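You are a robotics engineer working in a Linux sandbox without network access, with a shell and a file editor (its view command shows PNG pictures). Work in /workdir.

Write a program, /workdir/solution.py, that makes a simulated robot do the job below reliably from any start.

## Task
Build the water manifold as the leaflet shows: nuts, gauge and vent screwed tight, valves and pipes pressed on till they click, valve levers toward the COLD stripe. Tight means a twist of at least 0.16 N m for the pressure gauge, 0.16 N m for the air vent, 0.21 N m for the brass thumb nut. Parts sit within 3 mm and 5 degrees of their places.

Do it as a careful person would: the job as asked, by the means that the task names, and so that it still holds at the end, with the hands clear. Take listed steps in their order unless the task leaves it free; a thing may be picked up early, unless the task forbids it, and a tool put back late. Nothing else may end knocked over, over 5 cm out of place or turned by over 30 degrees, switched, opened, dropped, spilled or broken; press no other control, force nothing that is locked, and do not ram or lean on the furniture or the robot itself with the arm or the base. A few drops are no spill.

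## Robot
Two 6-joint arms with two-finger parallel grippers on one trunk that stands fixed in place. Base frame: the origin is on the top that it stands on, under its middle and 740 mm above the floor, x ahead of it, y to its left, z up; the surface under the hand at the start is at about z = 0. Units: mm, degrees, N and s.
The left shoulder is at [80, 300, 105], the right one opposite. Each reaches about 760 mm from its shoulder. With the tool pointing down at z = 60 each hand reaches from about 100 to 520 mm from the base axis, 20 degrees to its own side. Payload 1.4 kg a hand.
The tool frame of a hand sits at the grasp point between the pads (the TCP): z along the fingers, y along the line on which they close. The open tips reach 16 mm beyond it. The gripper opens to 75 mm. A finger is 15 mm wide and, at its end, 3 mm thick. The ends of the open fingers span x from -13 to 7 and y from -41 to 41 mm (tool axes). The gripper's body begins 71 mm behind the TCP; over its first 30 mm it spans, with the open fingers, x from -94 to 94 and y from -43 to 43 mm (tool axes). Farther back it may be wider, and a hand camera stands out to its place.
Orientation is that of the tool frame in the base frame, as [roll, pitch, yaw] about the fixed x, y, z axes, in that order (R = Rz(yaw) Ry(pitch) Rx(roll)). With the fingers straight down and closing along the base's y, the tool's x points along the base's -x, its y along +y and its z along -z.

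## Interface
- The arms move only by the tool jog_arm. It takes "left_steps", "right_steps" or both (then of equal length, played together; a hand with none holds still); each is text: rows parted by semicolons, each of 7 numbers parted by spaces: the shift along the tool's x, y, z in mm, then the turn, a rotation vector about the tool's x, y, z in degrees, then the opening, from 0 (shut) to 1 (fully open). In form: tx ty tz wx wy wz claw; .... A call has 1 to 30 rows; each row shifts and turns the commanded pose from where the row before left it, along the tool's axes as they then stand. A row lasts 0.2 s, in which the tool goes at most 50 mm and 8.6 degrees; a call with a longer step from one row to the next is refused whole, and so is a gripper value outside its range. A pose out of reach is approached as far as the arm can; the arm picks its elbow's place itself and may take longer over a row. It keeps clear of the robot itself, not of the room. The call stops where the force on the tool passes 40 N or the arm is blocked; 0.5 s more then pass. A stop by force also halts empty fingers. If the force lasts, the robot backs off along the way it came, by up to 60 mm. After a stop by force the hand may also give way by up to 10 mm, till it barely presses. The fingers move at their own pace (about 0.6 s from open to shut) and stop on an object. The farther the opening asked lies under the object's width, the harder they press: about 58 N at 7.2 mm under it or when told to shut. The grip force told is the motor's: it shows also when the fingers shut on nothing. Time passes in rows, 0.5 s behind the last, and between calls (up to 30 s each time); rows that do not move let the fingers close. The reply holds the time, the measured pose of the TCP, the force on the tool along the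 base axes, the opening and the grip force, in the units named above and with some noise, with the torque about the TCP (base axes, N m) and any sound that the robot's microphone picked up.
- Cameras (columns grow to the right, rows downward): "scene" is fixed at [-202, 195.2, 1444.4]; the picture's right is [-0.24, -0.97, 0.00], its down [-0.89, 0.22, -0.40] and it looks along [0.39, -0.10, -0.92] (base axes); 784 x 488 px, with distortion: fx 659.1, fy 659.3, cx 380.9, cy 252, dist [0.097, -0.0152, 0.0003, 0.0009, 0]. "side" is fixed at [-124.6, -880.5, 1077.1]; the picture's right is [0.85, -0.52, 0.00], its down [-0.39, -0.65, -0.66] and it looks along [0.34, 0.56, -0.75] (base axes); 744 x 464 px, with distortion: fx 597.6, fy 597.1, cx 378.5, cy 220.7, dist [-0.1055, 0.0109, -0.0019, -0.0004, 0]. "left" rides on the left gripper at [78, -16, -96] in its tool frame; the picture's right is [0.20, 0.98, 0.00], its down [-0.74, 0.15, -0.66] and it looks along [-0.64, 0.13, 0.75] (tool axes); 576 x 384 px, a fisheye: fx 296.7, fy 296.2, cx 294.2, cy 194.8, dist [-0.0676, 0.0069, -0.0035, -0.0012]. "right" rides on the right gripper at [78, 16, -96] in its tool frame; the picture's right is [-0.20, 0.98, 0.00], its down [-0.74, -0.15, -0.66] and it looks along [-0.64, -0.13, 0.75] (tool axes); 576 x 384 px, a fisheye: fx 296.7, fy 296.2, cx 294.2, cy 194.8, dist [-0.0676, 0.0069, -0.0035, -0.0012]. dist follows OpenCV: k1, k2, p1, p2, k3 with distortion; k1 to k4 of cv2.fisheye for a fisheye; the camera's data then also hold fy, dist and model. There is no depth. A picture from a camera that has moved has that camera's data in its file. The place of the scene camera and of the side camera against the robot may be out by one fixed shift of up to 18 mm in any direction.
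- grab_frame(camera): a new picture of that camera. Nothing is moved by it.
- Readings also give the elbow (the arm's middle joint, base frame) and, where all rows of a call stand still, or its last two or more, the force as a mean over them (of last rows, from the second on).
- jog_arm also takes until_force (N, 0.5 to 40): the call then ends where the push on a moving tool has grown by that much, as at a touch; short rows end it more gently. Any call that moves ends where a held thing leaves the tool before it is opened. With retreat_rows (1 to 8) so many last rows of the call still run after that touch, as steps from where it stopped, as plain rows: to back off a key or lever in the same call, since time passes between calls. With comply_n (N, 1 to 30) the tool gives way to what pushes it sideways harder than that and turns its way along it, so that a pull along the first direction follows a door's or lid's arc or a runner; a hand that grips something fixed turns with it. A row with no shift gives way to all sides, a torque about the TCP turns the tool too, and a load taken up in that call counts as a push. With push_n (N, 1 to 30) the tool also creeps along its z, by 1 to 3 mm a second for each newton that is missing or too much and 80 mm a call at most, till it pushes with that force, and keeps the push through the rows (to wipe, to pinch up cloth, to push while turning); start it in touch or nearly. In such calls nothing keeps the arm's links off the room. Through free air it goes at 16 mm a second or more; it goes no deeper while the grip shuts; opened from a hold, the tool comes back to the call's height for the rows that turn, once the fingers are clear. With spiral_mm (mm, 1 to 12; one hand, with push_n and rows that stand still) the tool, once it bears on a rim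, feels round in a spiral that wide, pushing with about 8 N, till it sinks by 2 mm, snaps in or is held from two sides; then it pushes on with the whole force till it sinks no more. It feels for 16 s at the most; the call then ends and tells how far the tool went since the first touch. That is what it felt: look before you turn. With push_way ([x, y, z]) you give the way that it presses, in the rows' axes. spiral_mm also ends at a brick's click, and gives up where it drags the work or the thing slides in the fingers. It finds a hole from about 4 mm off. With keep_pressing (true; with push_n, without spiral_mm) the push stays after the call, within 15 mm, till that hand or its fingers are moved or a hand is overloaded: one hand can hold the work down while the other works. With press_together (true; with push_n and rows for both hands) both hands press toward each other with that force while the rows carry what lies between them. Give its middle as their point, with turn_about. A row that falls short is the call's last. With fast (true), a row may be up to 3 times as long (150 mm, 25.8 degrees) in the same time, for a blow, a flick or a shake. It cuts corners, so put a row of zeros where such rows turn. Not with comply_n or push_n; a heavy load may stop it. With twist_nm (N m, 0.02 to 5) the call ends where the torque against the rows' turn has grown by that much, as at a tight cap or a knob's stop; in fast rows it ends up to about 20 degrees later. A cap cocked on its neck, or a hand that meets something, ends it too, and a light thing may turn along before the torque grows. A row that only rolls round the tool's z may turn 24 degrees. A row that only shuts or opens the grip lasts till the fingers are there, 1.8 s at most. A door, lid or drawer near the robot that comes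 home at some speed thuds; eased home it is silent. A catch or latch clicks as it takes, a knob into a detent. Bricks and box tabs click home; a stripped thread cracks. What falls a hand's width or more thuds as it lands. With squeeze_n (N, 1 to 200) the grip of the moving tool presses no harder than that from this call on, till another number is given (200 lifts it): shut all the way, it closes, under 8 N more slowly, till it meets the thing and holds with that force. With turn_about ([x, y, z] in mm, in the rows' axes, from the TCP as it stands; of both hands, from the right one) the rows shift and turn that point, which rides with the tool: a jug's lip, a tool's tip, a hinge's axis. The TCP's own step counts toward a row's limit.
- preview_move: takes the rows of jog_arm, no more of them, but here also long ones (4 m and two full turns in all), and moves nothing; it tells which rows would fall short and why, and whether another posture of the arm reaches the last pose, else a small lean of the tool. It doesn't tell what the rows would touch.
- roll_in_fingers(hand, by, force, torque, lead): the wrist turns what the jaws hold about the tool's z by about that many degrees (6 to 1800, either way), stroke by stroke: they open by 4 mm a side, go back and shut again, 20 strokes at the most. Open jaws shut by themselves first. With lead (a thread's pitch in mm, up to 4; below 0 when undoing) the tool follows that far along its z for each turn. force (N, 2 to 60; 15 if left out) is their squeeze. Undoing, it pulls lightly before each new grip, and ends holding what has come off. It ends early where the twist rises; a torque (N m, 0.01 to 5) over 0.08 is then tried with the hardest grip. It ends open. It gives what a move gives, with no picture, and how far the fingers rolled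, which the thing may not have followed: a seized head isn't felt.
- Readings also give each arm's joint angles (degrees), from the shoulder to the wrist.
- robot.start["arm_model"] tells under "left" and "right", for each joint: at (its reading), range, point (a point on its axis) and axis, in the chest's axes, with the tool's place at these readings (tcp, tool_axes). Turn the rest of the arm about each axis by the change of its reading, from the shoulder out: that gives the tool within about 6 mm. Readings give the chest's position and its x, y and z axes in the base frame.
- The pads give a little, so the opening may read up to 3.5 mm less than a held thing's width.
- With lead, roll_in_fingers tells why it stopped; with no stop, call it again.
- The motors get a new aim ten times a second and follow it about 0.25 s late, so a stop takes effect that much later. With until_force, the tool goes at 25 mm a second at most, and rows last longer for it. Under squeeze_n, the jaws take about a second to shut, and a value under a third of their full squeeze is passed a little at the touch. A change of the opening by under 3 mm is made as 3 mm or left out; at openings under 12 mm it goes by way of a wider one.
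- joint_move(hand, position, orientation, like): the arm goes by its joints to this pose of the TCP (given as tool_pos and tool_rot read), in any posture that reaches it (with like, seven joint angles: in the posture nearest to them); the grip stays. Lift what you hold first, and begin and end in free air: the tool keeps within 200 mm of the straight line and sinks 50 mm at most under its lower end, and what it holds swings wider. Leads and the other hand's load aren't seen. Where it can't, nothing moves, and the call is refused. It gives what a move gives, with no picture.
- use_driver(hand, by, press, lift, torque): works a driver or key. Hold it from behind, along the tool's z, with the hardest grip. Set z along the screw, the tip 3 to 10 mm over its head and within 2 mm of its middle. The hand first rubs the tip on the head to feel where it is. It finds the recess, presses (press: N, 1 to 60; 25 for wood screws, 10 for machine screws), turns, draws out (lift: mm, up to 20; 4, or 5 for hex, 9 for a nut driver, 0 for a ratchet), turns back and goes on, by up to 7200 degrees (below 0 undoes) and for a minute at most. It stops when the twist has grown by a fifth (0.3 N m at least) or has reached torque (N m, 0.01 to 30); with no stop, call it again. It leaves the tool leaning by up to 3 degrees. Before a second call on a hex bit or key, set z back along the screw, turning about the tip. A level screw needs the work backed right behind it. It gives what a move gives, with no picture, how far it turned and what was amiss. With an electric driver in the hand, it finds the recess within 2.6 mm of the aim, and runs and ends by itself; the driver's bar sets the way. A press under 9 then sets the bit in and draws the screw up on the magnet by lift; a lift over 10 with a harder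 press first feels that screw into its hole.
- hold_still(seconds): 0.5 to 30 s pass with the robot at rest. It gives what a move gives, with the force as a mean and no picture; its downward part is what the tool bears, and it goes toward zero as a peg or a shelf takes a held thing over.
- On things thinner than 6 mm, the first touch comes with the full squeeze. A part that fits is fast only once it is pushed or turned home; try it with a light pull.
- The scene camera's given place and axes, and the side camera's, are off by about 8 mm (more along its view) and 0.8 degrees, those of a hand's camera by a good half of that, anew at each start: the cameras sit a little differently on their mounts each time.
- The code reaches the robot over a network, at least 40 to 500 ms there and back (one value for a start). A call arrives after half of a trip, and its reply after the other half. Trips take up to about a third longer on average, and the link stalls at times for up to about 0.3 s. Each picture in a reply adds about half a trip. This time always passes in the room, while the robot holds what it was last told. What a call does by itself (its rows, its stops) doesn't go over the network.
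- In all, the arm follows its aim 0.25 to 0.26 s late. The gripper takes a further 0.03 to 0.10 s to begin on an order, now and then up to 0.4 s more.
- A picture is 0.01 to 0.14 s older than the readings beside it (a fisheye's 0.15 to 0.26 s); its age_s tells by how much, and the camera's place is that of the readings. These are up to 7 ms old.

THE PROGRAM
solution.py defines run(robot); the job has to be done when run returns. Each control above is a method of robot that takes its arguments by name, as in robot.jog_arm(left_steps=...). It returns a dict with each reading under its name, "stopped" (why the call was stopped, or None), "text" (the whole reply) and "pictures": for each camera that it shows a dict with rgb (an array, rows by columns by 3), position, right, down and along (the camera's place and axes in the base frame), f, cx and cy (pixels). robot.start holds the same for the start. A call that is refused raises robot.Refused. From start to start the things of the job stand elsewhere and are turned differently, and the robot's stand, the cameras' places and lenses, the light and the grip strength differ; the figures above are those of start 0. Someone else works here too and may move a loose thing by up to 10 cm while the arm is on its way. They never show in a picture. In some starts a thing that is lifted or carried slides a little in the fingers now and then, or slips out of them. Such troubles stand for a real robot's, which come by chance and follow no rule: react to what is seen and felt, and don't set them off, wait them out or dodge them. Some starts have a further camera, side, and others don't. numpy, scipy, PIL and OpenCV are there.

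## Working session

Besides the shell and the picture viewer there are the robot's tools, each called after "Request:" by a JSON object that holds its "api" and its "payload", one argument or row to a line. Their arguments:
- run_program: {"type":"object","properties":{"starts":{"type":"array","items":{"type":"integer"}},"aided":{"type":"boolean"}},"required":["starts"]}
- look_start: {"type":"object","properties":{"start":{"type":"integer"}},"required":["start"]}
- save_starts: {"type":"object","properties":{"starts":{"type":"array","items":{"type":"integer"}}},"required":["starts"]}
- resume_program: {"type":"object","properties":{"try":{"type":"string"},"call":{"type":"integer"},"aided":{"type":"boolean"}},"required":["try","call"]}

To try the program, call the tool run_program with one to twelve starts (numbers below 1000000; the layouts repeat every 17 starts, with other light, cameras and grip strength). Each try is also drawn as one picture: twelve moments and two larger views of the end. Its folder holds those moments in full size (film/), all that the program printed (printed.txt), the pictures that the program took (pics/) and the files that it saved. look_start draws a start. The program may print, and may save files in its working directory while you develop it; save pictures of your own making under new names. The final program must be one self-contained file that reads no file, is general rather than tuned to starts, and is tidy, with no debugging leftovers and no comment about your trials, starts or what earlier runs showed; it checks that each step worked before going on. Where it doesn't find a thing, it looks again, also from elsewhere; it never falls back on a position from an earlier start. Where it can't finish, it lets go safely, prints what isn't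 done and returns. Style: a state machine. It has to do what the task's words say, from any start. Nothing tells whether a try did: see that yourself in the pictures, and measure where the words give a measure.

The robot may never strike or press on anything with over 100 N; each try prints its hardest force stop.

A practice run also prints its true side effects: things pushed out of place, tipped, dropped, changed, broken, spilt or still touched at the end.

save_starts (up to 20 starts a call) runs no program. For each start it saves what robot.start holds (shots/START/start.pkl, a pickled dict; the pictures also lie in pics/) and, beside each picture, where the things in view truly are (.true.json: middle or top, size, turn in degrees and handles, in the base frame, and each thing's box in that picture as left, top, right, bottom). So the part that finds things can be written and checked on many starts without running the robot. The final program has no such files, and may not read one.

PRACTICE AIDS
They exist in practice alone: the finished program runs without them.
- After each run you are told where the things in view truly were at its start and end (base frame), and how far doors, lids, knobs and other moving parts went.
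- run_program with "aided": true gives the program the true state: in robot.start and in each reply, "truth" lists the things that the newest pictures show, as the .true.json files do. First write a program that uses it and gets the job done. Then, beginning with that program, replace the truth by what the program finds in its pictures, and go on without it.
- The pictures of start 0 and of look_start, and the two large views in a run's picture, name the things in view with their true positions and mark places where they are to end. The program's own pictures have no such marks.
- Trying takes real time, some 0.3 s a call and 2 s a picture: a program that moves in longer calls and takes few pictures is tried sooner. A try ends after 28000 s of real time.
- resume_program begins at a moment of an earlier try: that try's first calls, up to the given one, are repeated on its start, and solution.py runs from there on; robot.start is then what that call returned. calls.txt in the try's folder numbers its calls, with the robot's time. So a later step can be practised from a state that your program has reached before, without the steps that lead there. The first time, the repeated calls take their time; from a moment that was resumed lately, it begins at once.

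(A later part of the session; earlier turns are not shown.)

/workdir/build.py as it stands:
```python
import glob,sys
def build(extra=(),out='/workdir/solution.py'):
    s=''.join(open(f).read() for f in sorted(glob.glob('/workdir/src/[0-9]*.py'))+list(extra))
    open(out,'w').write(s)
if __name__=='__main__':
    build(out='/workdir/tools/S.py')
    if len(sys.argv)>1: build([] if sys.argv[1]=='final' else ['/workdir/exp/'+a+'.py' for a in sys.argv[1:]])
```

```bash
cd /workdir; ls; wc -l src/*; cat tools/all.sh; ls exp tools
```

```text
build.py
dev
exp
off
old
pics
runs
shots
solution.py
src
start0
tools
v
   125 src/01_geometry.py
   125 src/02_arm.py
   346 src/03_vision.py
   241 src/04_parts.py
   182 src/05_terrain.py
   314 src/06_hand.py
   211 src/07_recognition.py
   363 src/08_bench.py
   249 src/09_planning.py
   239 src/10_skills.py
   252 src/11_joints.py
   375 src/12_machine.py
  3022 total
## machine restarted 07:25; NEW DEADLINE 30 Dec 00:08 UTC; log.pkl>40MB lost
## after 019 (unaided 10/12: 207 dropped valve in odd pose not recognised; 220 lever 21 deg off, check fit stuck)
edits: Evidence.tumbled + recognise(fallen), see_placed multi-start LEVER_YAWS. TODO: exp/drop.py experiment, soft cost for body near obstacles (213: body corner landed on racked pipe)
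#!/bin/bash
# all.sh JOBS FLAG starts...   (runs the program as built with 'lab' only)
j=$1; f=$2; shift 2; cd /workdir/tools; mkdir -p ../off; cat ../src/[0-9]*.py ../exp/lab.py > ../off/prog.py
printf '%s\n' "$@" | xargs -P $j -I{} sh -c "PROG=/workdir/off/prog.py nice -n 19 timeout 3000 python world.py {} $f > ../off/{}.out 2>&1"
exp:
b1.py
b2.py
base.py
c1.py
closeups.py
drag.py
e1.py
e2.py
fric.py
lab.py
quiet.py

tools:
S.py
all.sh
ard.py
ard2.py
brief.sh
calfit.py
calfit2.py
common.py
e1.py
e2.py
e3.py
e4.py
e5.py
e6.py
ed.py
fake.py
finger.pkl
finger.py
lg.py
parts.py
parts2.py
parts3.py
plan.py
plate.py
plate0.pkl
plate1.pkl
plate2.py
plate3.pkl
plate3.py
racks.pkl
reach.py
screw.sh
shape.py
stiff.py
t1.py
t10.py
t11.py
t12.py
t13.py
t14.py
t15.py
t16.py
t17.py
t18.py
t19.py
t2.py
t3.py
t30.py
t31.py
t32.py
t33.py
t34.py
t35.py
t4.py
t40.py
t41.py
t42.py
t43.py
t44.py
t45.py
t46.py
t47.py
t48.py
t49.py
t5.py
t50.py
t51.py
t52.py
t53.py
t6.py
t60.py
t61.py
t62.py
t63.py
t64.py
t65.py
t7.py
t70.py
t71.py
t72.py
t8.py
t80.py
t81.py
t82.py
t83.py
t84.py
t85.py
t86.py
t87.py
t88.py
t9.py
tr.py
tri.py
world.py
```

```bash
cd /workdir; python build.py; (nohup tools/all.sh 2 t 0 9 3 5 > /dev/null 2>&1 &); cat src/07_recognition.py src/08_bench.py
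```

```text
# ------------------------------------------------------------------------------- recognition

SPIRAL = np.arange(1500) + 0.5
TUMBLES = turn("z", 222.49 * SPIRAL) @ turn("y", np.degrees(np.arccos(1 - SPIRAL / 750))) @ turn("z", 149.12 * SPIRAL)
NUDGES = np.array([twist([0, 0, 0, *nudge]) for nudge in grid(*[(-7, 0, 7)] * 3)])


def square(size):
    return np.ones((size, size), np.uint8)


def shoulder_range(places):
    return np.minimum(*(norm(places[..., :2] - shoulder(side)[:2]) for side in SIDE.values()))


def in_workspace(places):
    return (places[..., 0] > 20) & (shoulder_range(places) < 740) & (shoulder_range(places) > 80)


class Evidence:
    """For each colour, how much each pixel of a view speaks for or against a part being there."""

    def __init__(self, view):
        chances = view.chances.copy()
        brass = cv2.add(view.chances[..., BRASS], view.chances[..., COPPER] // 2)
        chances[..., BRASS] = cv2.morphologyEx(brass, cv2.MORPH_CLOSE, square(5))
        chances[..., RED:COPPER] = cv2.dilate(chances[..., RED:COPPER], square(3))
        chances = chances / np.float32(255)
        self.view, self.wood = view, chances[..., WOOD]
        self.votes = 1.4 * chances - 0.4 - 0.6 * self.wood[..., None] * (1 - chances)
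        self.votes[..., GREY] += 0.5 * self.wood + 0.3 * chances[..., BLACK]
        shade = sigmoid((view.tone[2] - 0.7 - np.log(view.rgb[..., 1] + np.float32(4))) / 0.1)
        self.votes[..., BLACK] = np.maximum(self.votes[..., BLACK], 1.2 * shade * self.wood - 1)
        self.open = view.inside(np.moveaxis(np.indices(self.wood.shape)[::-1], 0, -1), 1)
        self.hide(~self.open | view.mask(view.cover, 4))
        self.uncovered, self.raw_votes = self.open.copy(), self.votes.copy()

    def hide(self, mask):
        self.open &= ~mask
        self.votes[mask] = 0

    def show(self, mask):
        """Counts pixels again whose known bodies are in fact covered by a part."""
        mask = mask & self.uncovered
        self.open |= mask
        self.votes[mask] = self.raw_votes[mask]

    def explain(self, bodies):
        """Sets aside the colours of known bodies, but not those of what may lie on them."""
        mask = self.view.mask(bodies, 2)
        self.open &= ~mask
        self.votes[mask] = self.votes[mask].clip(0)
        for colour in range(GREY, COPPER + 1):
            own = [([solid for solid in solids if solid.colour == colour], T) for solids, T in bodies]
            self.votes[self.view.mask(own, 3), colour] = 0

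    def seeds(self, colour, reach):
        """Pixel places spread over the patches of one colour that lie on the table within reach."""
        patch = (self.votes[..., colour] > 0.2).astype(np.uint8)
        if colour in (BLACK, GREY):
            patch = cv2.morphologyEx(cv2.morphologyEx(patch, cv2.MORPH_CLOSE, square(3)), cv2.MORPH_OPEN, square(3))
        _, labels, stats, centres = cv2.connectedComponentsWithStats(patch)
        sizes = norm(self.view.on_level(centres, 15.0) - self.view.eye) / self.view.focal[0]
        found = []
        for k in np.flatnonzero(stats[1:, 4] * sizes[1:] ** 2 > (80 if colour in NAMES else 150)) + 1:
            pixels = np.argwhere(labels == k)[:, ::-1].astype(np.float32)
            count = int(len(pixels) * sizes[k] ** 2 / 900)
            found.append(centres[k])
            if 1 < count < min(9, len(pixels)):
                cv2.setRNGSeed(0)
                found += list(cv2.kmeans(pixels, count, None, (3, 8, 1.0), 1, cv2.KMEANS_PP_CENTERS)[2])
        found = np.array(found, float).reshape(-1, 2)
        places = self.view.on_level(found, 15.0)
        return found[(self.view.rays(found)[:, 2] < -0.3) & in_workspace(places)
                     & (norm(places - self.view.eye) < reach)]

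    def weigh(self, kind, poses, offsets=np.zeros((1, 2)), most=220):
        """For each pose and each shift in the picture: the area that speaks for it, shows, and faces us."""
        step = slice(None, None, max(1, len(kind.skin.points) // most))
        skin, view = kind.skin, self.view
        points = apply(poses, skin.points[step])
        facing = (skin.normals[step] @ np.swapaxes(poses[:, :3, :3], 1, 2) * unit(view.eye - points)).sum(-1)
        weights = np.maximum(facing, 0) * skin.areas[step] * step.step
        if kind.radius < 50:
            ways = (apply(inv(poses), [view.eye])[:, 0] - kind.middle) @ Skin.WAYS.T
            weights *= np.array([skin.exposed(int(way))[step] for way in ways.argmax(1)])
        uv = (view.project(points)[:, None] + offsets[:, None] + 0.5).astype(np.int32)
        rows, columns = np.clip(uv[..., 1], 0, len(self.open) - 1), np.clip(uv[..., 0], 0, self.open.shape[1] - 1)
        votes = (self.votes[rows, columns, skin.colours[step]] * weights[:, None]).sum(-1)
        return votes, (self.open[rows, columns] * weights[:, None]).sum(-1), weights.sum(-1)

    def guess(self, kind, seed, mark, rest):
        """The best pose of one rest that puts a mark near a seed, its votes, and their share of its area."""
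        upright = abs(rest[2, 2]) > 0.99
        yaws = np.arange(0, 1 if kind.round and upright else 180 if kind is CLAMP else 360, kind.yaw_step)
        poses = turn("z", yaws) @ rest
        marks = apply(poses, [mark])[:, 0]
        place = self.view.on_level(seed, marks[0, 2])
        poses[:, :3, 3] += place - marks
        stride = 5.0 * self.view.focal[0] / norm(place - self.view.eye)
        for steps in ((-1, 0, 1), (-1.8, -1.2, -0.6, 0, 0.6, 1.2, 1.8)):
            offsets = grid(steps, steps) * stride
            votes, shown, whole = self.weigh(kind, poses, offsets)
            poses, (i, j) = poses[np.argsort(-votes.max(1))[:3]], np.unravel_index(votes.argmax(), votes.shape)
        moved = self.view.on_level(seed + offsets[j], place[2]) - place
        return shift(*moved) @ poses[0], votes[i, j], votes[i, j] / max(shown[i, j], 0.6 * whole[i])

    def tumbled(self, kind, seed, mark, heights):
        """The likeliest poses with a mark near a seed of a part that has fallen on or against other things."""
        places = self.view.on_level(seed, np.arange(5.0, 90, 6))
        stride = 5.0 * self.view.focal[0] / norm(places[3] - self.view.eye)
        turns, hull = TUMBLES, thinned(kind.hull, 13) - mark
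        for steps in ((-1.2, 0, 1.2), (-1.8, -1.2, -0.6, 0, 0.6, 1.2, 1.8)):
            points, offsets = apply(turns, hull)[:, None] + places[:, None], grid(steps, steps) * stride
            lowest = places[((points[..., 2] - heights[cells(points[..., :2])]).min(-1) > -4).argmax(1)]
            poses = shift(*lowest.T) @ turns @ shift(*np.negative(mark))
            votes = self.weigh(kind, poses, offsets, 110)[0]
            order = np.argsort(-votes.max(1))
            turns = (NUDGES[:, None] @ turns[order[:12]]).reshape(-1, 4, 4)
        found = []
        for k in order[:80]:
            T = shift(*(self.view.on_level(seed + offsets[votes[k].argmax()], lowest[k, 2]) - lowest[k])) @ poses[k]
            if len(found) < 4 and all(norm((T - other @ kind.likenesses)[:, :3, :3]).max(1).min() > 0.3
                                      for other in found):
                found.append(T)
        return found

    def on_wood(self, kind, T):
        """Whether a thing is ringed by the table, which the pictures on the leaflet are not."""
        around = self.view.project(ring(kind.radius + 12, 0, 36, apply(T, kind.middle)))
        known = self.view.inside(around) & (sample(self.open.astype(np.uint8), around[None])[0] > 0)
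        return known.sum() < 10 or sample(self.wood, around[None])[0, known].mean() > 0.3


class Sighting:
    """A part's fitted pose in a view, and how well the colours there bear it out."""

    def __init__(self, evidence, kind, found):
        self.kind, self.fit, self.pose = kind, found, found.pose
        self.centre = apply(found.pose, kind.middle)
        self.support, shown, whole = (float(x.flat[0]) for x in evidence.weigh(kind, found.pose[None], most=600))
        self.visible, self.share = shown / whole, self.support / max(shown, 0.5 * whole)
        nearness = min(1.0, (240 / norm(self.centre - evidence.view.eye)) ** 0.7)
        self.refuted = self.visible > 0.6 and self.share < 0.15 - 1.2 * (1 - nearness)
        self.quality = found.score * np.clip(self.share / 0.55, 0, 1) * min(1.0, 0.3 + self.visible) * nearness

    @property
    def worth(self):
        return self.support * self.fit.score ** 2

    @property
    def clear(self):
        return self.share > 0.38 and self.fit.score > 0.45

    def confirms(self, part):
        """Whether this is a known part for sure. One that has just been set down needs less to show for it."""
        distance = norm(self.centre - part.centre)
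        if part.handled and distance < 7:
            return self.share > 0.38 and self.fit.score > 0.36
        return self.share > 0.42 and self.fit.score > 0.6 and (part.kind is not CLAMP or distance < 7)


def examine(evidence, kind, T, others=(), reaches=(10, 6, 3, 2)):
    """Fits a loose part's outline from a rough pose."""
    height, lean = (5.0, 8.0) if kind in (CLAMP, VENT, GAUGE) or not kind.resting(T)[1] else (2.5, 3.0)
    prior = belief(T, (25, 25, height), (lean, lean, 15))
    return Sighting(evidence, kind, fit(evidence.view, kind.solids, T, prior, others, reaches))


def fit_plate(view, solids, T):
    """Fits the plate, with what is on it, from a pose that may be a few centimetres off."""
    poses, offsets = T @ turn("z", np.arange(-8, 9, 2.0)), grid(*[np.arange(-48, 49, 4.0)] * 2)
    votes = Evidence(view).weigh(PLATE, poses, offsets, 300)[0]
    i, j = np.unravel_index(votes.argmax(), votes.shape)
    T = shift(*(view.on_level(view.project(T[:3, 3]) + offsets[j], T[2, 3]) - T[:3, 3])) @ poses[i]
    return fit(view, solids, T, belief(T, 30, 6), reaches=(25, 14, 8, 5, 3, 2, 2))


def recognise(evidence, kinds, others=(), reach=2500.0, fallen=(), heights=None):
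    """All parts of these kinds that a view shows, the clearest first. They are hidden in the evidence.

    Parts of the fallen kinds may lie anyhow on these heights, but are rather taken to lie as usual.
    """
    tried, sightings, view = [], [], evidence.view
    for colour in sorted({colour for kind in kinds for colour, _ in kind.marks}):
        marks = [(kind, mark) for kind in kinds for c, mark in kind.marks if c == colour]
        for seed in evidence.seeds(colour, reach):
            guesses = [(kind, *evidence.guess(kind, seed, mark, rest)) for kind, mark in marks for rest in kind.rests]
            starts = [(*g[:2], 1.0) for g in sorted((g for g in guesses if g[3] > 0.25), key=lambda g: -g[2])[:3]]
            if norm(view.on_level(seed, 15.0) - view.eye) < 420:
                starts += [(kind, T, 0.85) for kind, mark in marks if kind in fallen
                           for T in evidence.tumbled(kind, seed, mark, heights)]
            for kind, T, credit in starts:
                if not any(kind is other and max(gap(T, pose)) < 6 for other, pose in tried):
                    tried.append((kind, T))
                    sightings.append((credit, examine(evidence, kind, T, others, (8, 5, 3, 2))))
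    found = []
    for _, sighting in sorted(sightings, key=lambda each: -each[0] * each[1].worth):
        sighting = Sighting(evidence, sighting.kind, sighting.fit)
        if sighting.clear and evidence.on_wood(sighting.kind, sighting.pose):
            found.append(sighting)
            evidence.hide(view.mask([(sighting.kind.solids, sighting.pose)], 2))
    return found


def spot_plate(views):
    """The plate's rough pose from the view that shows it best, or None."""
    found = [sighting for view in views for sighting in recognise(Evidence(view), [PLATE])]
    return levelled(max(found, key=lambda sighting: sighting.worth).pose) if found else None


# --------------------------------------------------------------------- what is on the table

CHART_STEP = 4
CHART = np.dstack([map_places()[::CHART_STEP, ::CHART_STEP], np.zeros(np.array(MAP_SHAPE) // CHART_STEP)])
OWN_SPACE = (CHART[..., 0] < 440) & (np.abs(CHART[..., 1]) < 390)
SURE = 0.45
LOOK_NOISE = np.diag([0.8, 0.8, 0.8, 0.4, 0.4, 0.4]) ** 2


def merged(*estimates):
    """The pose and the information that several pairs of pose and information come to."""
    base = estimates[0][0]
    total = sum(information for _, information in estimates)
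    pull = sum(information @ untwist(inv(base) @ T) for T, information in estimates)
    return base @ twist(np.linalg.solve(total + 1e-3 * np.eye(6), pull)), total


@dataclass(eq=False)
class Part:
    """A loose part, and what the looks since it last moved have told about its pose.

    Where the last look had it sunk into the table, it is the arm that is off by as much. A bar's
    backing is how much more of its outline has been seen this way round than end for end.
    """
    kind: Kind
    pose: np.ndarray
    quality: float = 0.0
    hole: tuple = None
    failures: int = 0
    sunk: float = 0.0
    backing: float = 0.0
    handled: bool = False
    information: np.ndarray = field(default_factory=lambda: np.zeros((6, 6)))

    @property
    def centre(self):
        return apply(self.pose, self.kind.middle)

    @property
    def body(self):
        return self.kind.solids, self.pose

    def askew(self, skew):
        """The pose to which fingers that come a little askew, by this rotation vector, turn the part."""
        pose = turned_about(self.centre, skew) @ self.pose
        lowest = [apply(T, self.kind.hull)[:, 2].min() for T in (self.pose, pose)]
        return shift(z=0.6 * (lowest[0] - lowest[1])) @ pose

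    def move(self, pose, quality):
        self.pose, self.quality, self.sunk, self.information = pose, quality, 0.0, np.zeros((6, 6))

    def turn_by(self, symmetry):
        """Describes the same place of the part in another of its equal frames."""
        R = np.kron(np.eye(2), symmetry[:3, :3])
        R[:3, 3:] = np.radians(np.cross(symmetry[:3, 3], symmetry[:3, :3].T).T)
        self.pose, self.information = self.pose @ symmetry, R.T @ self.information @ R

    def turn_toward(self, pose, frames):
        poses = self.pose @ frames
        turns = [gap(T, pose)[1] for T in poses] + 2 * angle_between(poses[:, :3, 2], pose[:3, 2])
        self.turn_by(frames[turns.argmin()])

    def update(self, sighting):
        kind, pose, told = self.kind, sighting.pose, sighting.fit.information
        estimates = [(pose, told @ np.linalg.inv(np.eye(6) + LOOK_NOISE @ told) + belief(pose, 30, 15))]
        distance, angle = gap(self.pose, pose)
        if distance < 7 and angle < 14:
            estimates.append((self.pose, 0.3 * self.information))
        else:
            self.quality = 0.0
        pose, self.information = merged(*estimates)
        rest, level = kind.resting(pose)
        if level:
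            pose = merged((pose, self.information), (rest, belief(rest, (1e3, 1e3, 1.5), (0.3, 0.3, 1e3))))[0]
        self.sunk = max(0.0, -apply(pose, kind.hull)[:, 2].min())
        self.pose, self.quality = shift(z=self.sunk) @ pose, max(self.quality, sighting.quality)

    def clashes_with(self, other):
        """Whether this part and another one, or a sighting, claim the same room."""
        if CLAMP in (self.kind, other.kind) and NUT in (self.kind, other.kind):
            return False
        mine = apply(self.pose, self.kind.middle + 0.6 * (self.kind.hull - self.kind.middle))
        theirs = apply(other.pose, other.kind.middle + 0.6 * (other.kind.hull - other.kind.middle))
        return norm(mine[:, None] - theirs).min() < 5


@dataclass(frozen=True)
class Joint:
    """How a part goes onto its seat. Heights are those of its foot above the seat.

    Out of line it first touches at the height entry; within the radius play it slips on. Led to the
    height probe, it is felt to be on if it gets below the height caught. A part that is laid is
    pushed by its bias along the plate's x, so that clamps stay off the coloured bands of the bars.
    A thread takes so many degrees and so much travel, and is then tried with a twist well over tight.
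    """
    way: str
    entry: float
    probe: float
    caught: float
    play: float
    twist: float = 0.0
    degrees: float = 1.0
    travel: float = 0.0
    bias: float = 0.0


@dataclass(eq=False)
class Step:
    """One part of the leaflet. It is placed once the part is on its seat, and done once it is fast."""
    panel: int
    kind: Kind
    seat: np.ndarray
    joint: Joint
    carrier: "Step" = None
    placed: bool = False
    fast: bool = False
    done: bool = False
    failures: int = 0
    fastenings: int = 0
    turned: float = 0.0

    @property
    def rise(self):
        """How high the part still stands above its seat, by the turns that it has had."""
        return 0.0 if self.fast else self.joint.travel * max(1 - self.turned / self.joint.degrees, 0.0)

    def solids(self):
        return [solid.placed(self.seat) for solid in self.kind.solids]


def leaflet():
    rows, ends = ((RED, BAR_Y), (BLUE, -BAR_Y)), (-SADDLE_X, SADDLE_X)
    bars = {colour: Step(2, BARS[colour], shift(0, y, 13.7), Joint("lay", 27, 11, 19.5, 2.0, bias=0.6))
            for colour, y in rows}
    clamps = [Step(3, CLAMP, shift(x, 0, 41.8), Joint("lay", 25, 11, 16.5, 1.3, bias=2.5 * np.sign(x))) for x in ends]
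    nuts = [Step(4, NUT, shift(x, 0, 53.8), Joint("screw", 13, 4, 8.2, 1.3, 0.36, 2190, 7.4)) for x in ends]
    nipple = Joint("screw", 11.5, 1, 8.6, 1.8, 0.4, 1068, 4.4)
    fittings = [Step(5, kind, shift(NIPPLE_X, y, 48), nipple, bars[colour])
                for kind, (colour, y) in zip((VENT, GAUGE), rows)]
    valves = [Step(6 + (colour == BLUE), VALVES[colour], shift(x, y, 48), Joint("press", 19.5, 7, 13.5, 2.5),
                   bars[colour]) for colour, y in rows for x in STUB_XS]
    pipes = [Step(8, PIPES[valve.kind.solids[1].colour], shift(z=35) @ valve.seat, Joint("press", 21, 8, 13.5, 1.5),
                  valve) for valve in valves]
    return [*bars.values(), *clamps, *nuts, *fittings, *valves, *pipes]


class Chart:
    """Where the table has been seen to be bare, where it is blocked, and where a look may be worthwhile."""

    def __init__(self):
        self.seen, self.wood, self.ridges = np.zeros((3, *CHART.shape[:2]))
        self.stood_on = np.zeros(CHART.shape[:2], bool)
        self.interest = 1.0 * in_workspace(CHART)

    def note(self, view, bodies, weight=1.0):
        uv = view.project(CHART)
        shows = view.inside(uv, 8) & (sample(view.mask(bodies + view.cover, 5).astype(np.uint8), uv) == 0)
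        trust = weight * shows * (unit(view.eye - CHART)[..., 2] - 0.35).clip(0)
        mm = view.focal[0] / max(view.eye[2], 250)
        light = np.log(cv2.GaussianBlur(view.rgb[..., 1].astype(np.float32), (0, 0), 1.8 * mm) + 4)
        grooves = cv2.morphologyEx(light, cv2.MORPH_BLACKHAT, square(2 * round(7 * mm) + 1))
        self.seen += trust
        self.wood += trust * (view.colours(uv)[..., WOOD] > 0.5)
        self.ridges += trust * sample(cv2.GaussianBlur(np.minimum(grooves, 0.4), (0, 0), 5.5 * mm), uv)
        self.interest *= 1 - 0.9 * shows * sight_value(view.eye, CHART)

    def mark(self, bodies):
        """Notes that what hides the table here is no wall, and forgets what has been taken for the table."""
        fresh = (grown(height_map(bodies), 20)[::CHART_STEP, ::CHART_STEP] > 0) & ~self.stood_on
        self.seen[fresh] = self.wood[fresh] = self.ridges[fresh] = 0
        self.stood_on |= fresh

    def bare(self, speckled=False):
        """Where there is nothing but table. Specks and thin lines on it are mostly grain or shadow."""
        known = self.stood_on | (self.seen > 0)
        rough = ((self.wood < 0.6 * self.seen) | (self.ridges > 0.07 * self.seen)).astype(np.uint8)
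        if speckled:
            rough &= cv2.dilate(cv2.morphologyEx(rough, cv2.MORPH_OPEN, square(3)), square(5))
        return known & (rough == 0)

    def blocked(self):
        """The leaflet, the walls and any other wide stretch that is not seen to be table."""
        other = (~OWN_SPACE & ~self.stood_on & (self.wood <= 0.6 * self.seen)).astype(np.uint8)
        return cv2.morphologyEx(cv2.morphologyEx(other, cv2.MORPH_CLOSE, square(3)), cv2.MORPH_OPEN, square(7)) > 0

    def walls(self):
        """Heights of what blocks the table. They rise away from the robot, as a leaning leaflet does."""
        blocked = self.blocked()
        total = np.cumsum(blocked, 0)
        run = total - np.maximum.accumulate(np.where(blocked, 0, total), 0)
        heights = np.where(blocked, 40 + 1.7 * run * CHART_STEP * CELL, 0)
        return np.kron(heights, np.ones((CHART_STEP, CHART_STEP))).astype(np.float32)

    def wonder(self, place, radius):
        """Makes a look round a place worthwhile."""
        self.interest = np.maximum(self.interest, np.exp(-norm(CHART[..., :2] - place[:2]) / radius))


class Bench:
    """The plate with what has been built on it, the rack and the loose parts."""

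    def __init__(self):
        self.plate, self.rack, self.loose, self.steps = None, None, [], leaflet()
        self.chart, self.dropped, self.mishaps = Chart(), set(), []

    def assembly(self, without=()):
        """The solids of the plate and of all that is on it, in the plate's frame."""
        return PLATE.solids + [solid for step in self.steps if step.placed and step not in without
                               for solid in step.solids]

    def built(self, without=()):
        return [] if self.plate is None else [(self.assembly(without), self.plate)]

    def bodies(self, without=()):
        rack = [] if self.rack is None else [(RACK_WOOD, self.rack)]
        return self.built(without) + rack + [part.body for part in self.loose if part not in without]

    def heights(self, without=()):
        """The height map of all but some loose parts or a step."""
        return np.maximum(height_map(self.bodies(without)), self.chart.walls())

    def parts(self, kind):
        return [part for part in self.loose if part.kind is kind]

    def lacking(self, kind, quality=0.0):
        """How many more parts of a kind are needed than have been seen that well."""
        return (sum(step.kind is kind and not step.placed for step in self.steps)
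                - sum(part.quality >= quality for part in self.parts(kind)))

    def lose(self, part):
        self.loose.remove(part)
        self.chart.wonder(part.centre, 110)

    def drop(self, kind, place):
        self.dropped.add(kind)
        self.chart.wonder(place, 130)

    def on_plate(self, part):
        return (np.abs(apply(inv(self.plate), part.centre)[:2]) < (185, 95)).all()

    def absorb(self, view, reach):
        """Brings the known parts within reach of a view up to date, adds new ones, and returns both."""
        self.dropped = {kind for kind in self.dropped if self.lacking(kind, SURE) > 0}
        evidence = Evidence(view)
        if self.dropped or any(self.on_plate(part) and not part.hole for part in self.loose):
            evidence.explain(self.built())
        else:
            evidence.hide(view.mask(self.built(), 3))
        seen, doubted = self.find_rack(evidence, reach), {}
        for part in sorted((part for part in self.loose if not part.hole), key=lambda part: -part.kind.radius):
            if self.on_plate(part):
                evidence.show(view.mask([part.body], 2))
            sighting = Sighting(evidence, part.kind, Fit(part.pose, None))
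            if sighting.visible > 0.3 and norm(part.centre - view.eye) < reach + part.kind.radius:
                sighting = examine(evidence, part.kind, part.pose, self.bodies([part]))
                if not sighting.confirms(part):
                    doubted[part] = sighting
                    continue
                part.update(sighting)
                seen.append(part)
            evidence.hide(view.mask([part.body], 3))
        others = self.built() + [part.body for part in seen]
        needed = [step.kind for step in self.steps if not step.placed]
        pipes = [kind for kind in PIPES.values() if kind in self.dropped or kind in (part.kind for part in doubted)]
        odd = [part for part in doubted if part.failures or part.handled and not part.kind.resting(part.pose)[1]]
        fallen = (self.dropped | {part.kind for part in odd}) - set(BARS.values())
        ground = -grown(-height_map(self.bodies(doubted)), 5) if fallen else None
        for kinds in (BARS.values(), SMALL_KINDS + pipes):
            wanted = [kind for kind in kinds if kind in needed]
            for sighting in recognise(evidence, wanted, others, reach, fallen, ground):
                seen += self.admit(sighting, doubted)
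        for part, sighting in doubted.items():
            if part in self.loose and part not in seen:
                if sighting.refuted:
                    self.lose(part)
                elif sighting.clear and sighting.quality > 0.6 * part.quality:
                    part.update(sighting)
                    seen.append(part)
        seen = [part for part in seen if part in self.loose]
        for part in seen:
            if part.kind in BARS.values():
                self.find_inlet(evidence, part)
        self.chart.mark(self.bodies([part for part in self.loose if part.quality < SURE and not part.hole]))
        self.chart.note(view, self.bodies())
        return seen

    def admit(self, sighting, doubted):
        """Takes in a newly recognised part, unless one that has been seen better is in its place."""
        rivals = [part for part in self.loose if part.clashes_with(sighting)]
        if any(part.quality > 1.2 * sighting.quality and not (part in doubted and doubted[part].refuted)
               for part in rivals):
            return []
        if any(step.placed and Part(step.kind, self.plate @ step.seat).clashes_with(sighting) for step in self.steps):
            return []
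        strays = [part for part, doubt in doubted.items()
                  if part.handled and doubt.refuted and norm(part.centre - sighting.centre) < 120]
        known = [part for part in rivals + strays if part.kind is sighting.kind]
        part = known[0] if known else Part(sighting.kind, sighting.pose)
        self.loose = [other for other in self.loose if other not in (*rivals, part)] + [part]
        doubted.pop(part, None)
        before = part.pose
        part.move(sighting.pose, 0.0)
        part.update(sighting)
        if part.handled or part.backing:
            part.turn_toward(before, part.kind.likenesses)
        return [part]

    def find_inlet(self, evidence, bar):
        """Weighs one more look at which end of a bar is its inlet."""
        kept, flipped = (examine(evidence, bar.kind, T, self.bodies([bar]), (5, 3, 2)).fit
                         for T in bar.pose @ bar.kind.likenesses)
        bar.backing += kept.score * kept.count - flipped.score * flipped.count
        if bar.backing < 0:
            bar.turn_by(bar.kind.over)
            bar.backing *= -1

    def find_top(self, part):
        """Settles which side is the top of a clamp, nut or pipe, which look the same either way up.

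        A clamp that is found on its edge has tipped off its nearest neighbour, with its top away from that.
        """
        top, ways = part.pose[:3, 2], [other.centre - part.centre for other in self.loose if other is not part]
        tipped = part.kind is CLAMP and not part.handled and abs(top[2]) < 0.5 and ways
        if part.kind in (CLAMP, NUT, *PIPES.values()) and (top @ min(ways, key=norm) > 0 if tipped else top[2] < -0.5):
            part.turn_by(part.kind.over)

    def find_rack(self, evidence, reach):
        """Places the rack by the pipes that are still in it, and returns these if they are seen."""
        racked = [part for part in self.loose if part.hole]
        holes = RACK_HOLES if self.rack is None else tuple(sorted(part.hole for part in racked))
        if not holes:
            return []
        kind, view, sighting = rack_kind(holes), evidence.view, None
        others = self.built() + [part.body for part in self.loose if not part.hole]
        if self.rack is not None:
            sighting = Sighting(evidence, kind, Fit(self.rack, None))
            if sighting.visible > 0.4 and norm(self.rack[:3, 3] - view.eye) < reach + 80:
                prior = belief(self.rack, (15, 15, 2), (0.5, 0.5, 2))
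                sighting = Sighting(evidence, kind, fit(view, kind.solids, self.rack, prior, others, (10, 6, 3, 2)))
            elif racked[0].quality > 0:
                evidence.hide(view.mask([part.body for part in racked], 4))
                return []
        if sighting is None or sighting.fit.count == 0 or sighting.share < 0.2:
            if sighting is not None and sighting.fit.count and sighting.refuted and racked[0].quality > 0:
                self.chart.wonder(self.rack[:3, 3], 110)
                for part in racked:
                    part.quality = 0.0
            sighting = next((found for found in recognise(evidence, [kind], others, reach + 80)
                             if found.visible > 0.9), None)
        if sighting is None or not sighting.clear:
            return []
        if self.rack is None:
            racked = [Part(PIPES[hole[0]], sighting.pose, hole=hole) for hole in holes]
            self.loose += racked
        self.rack = levelled(sighting.pose)
        for part in racked:
            part.move(self.rack @ shift(*part.hole[1:], 8), max(sighting.quality, SURE))
            part.sunk = -sighting.pose[2, 3]
        evidence.hide(view.mask([part.body for part in racked], 3))
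        return racked
```

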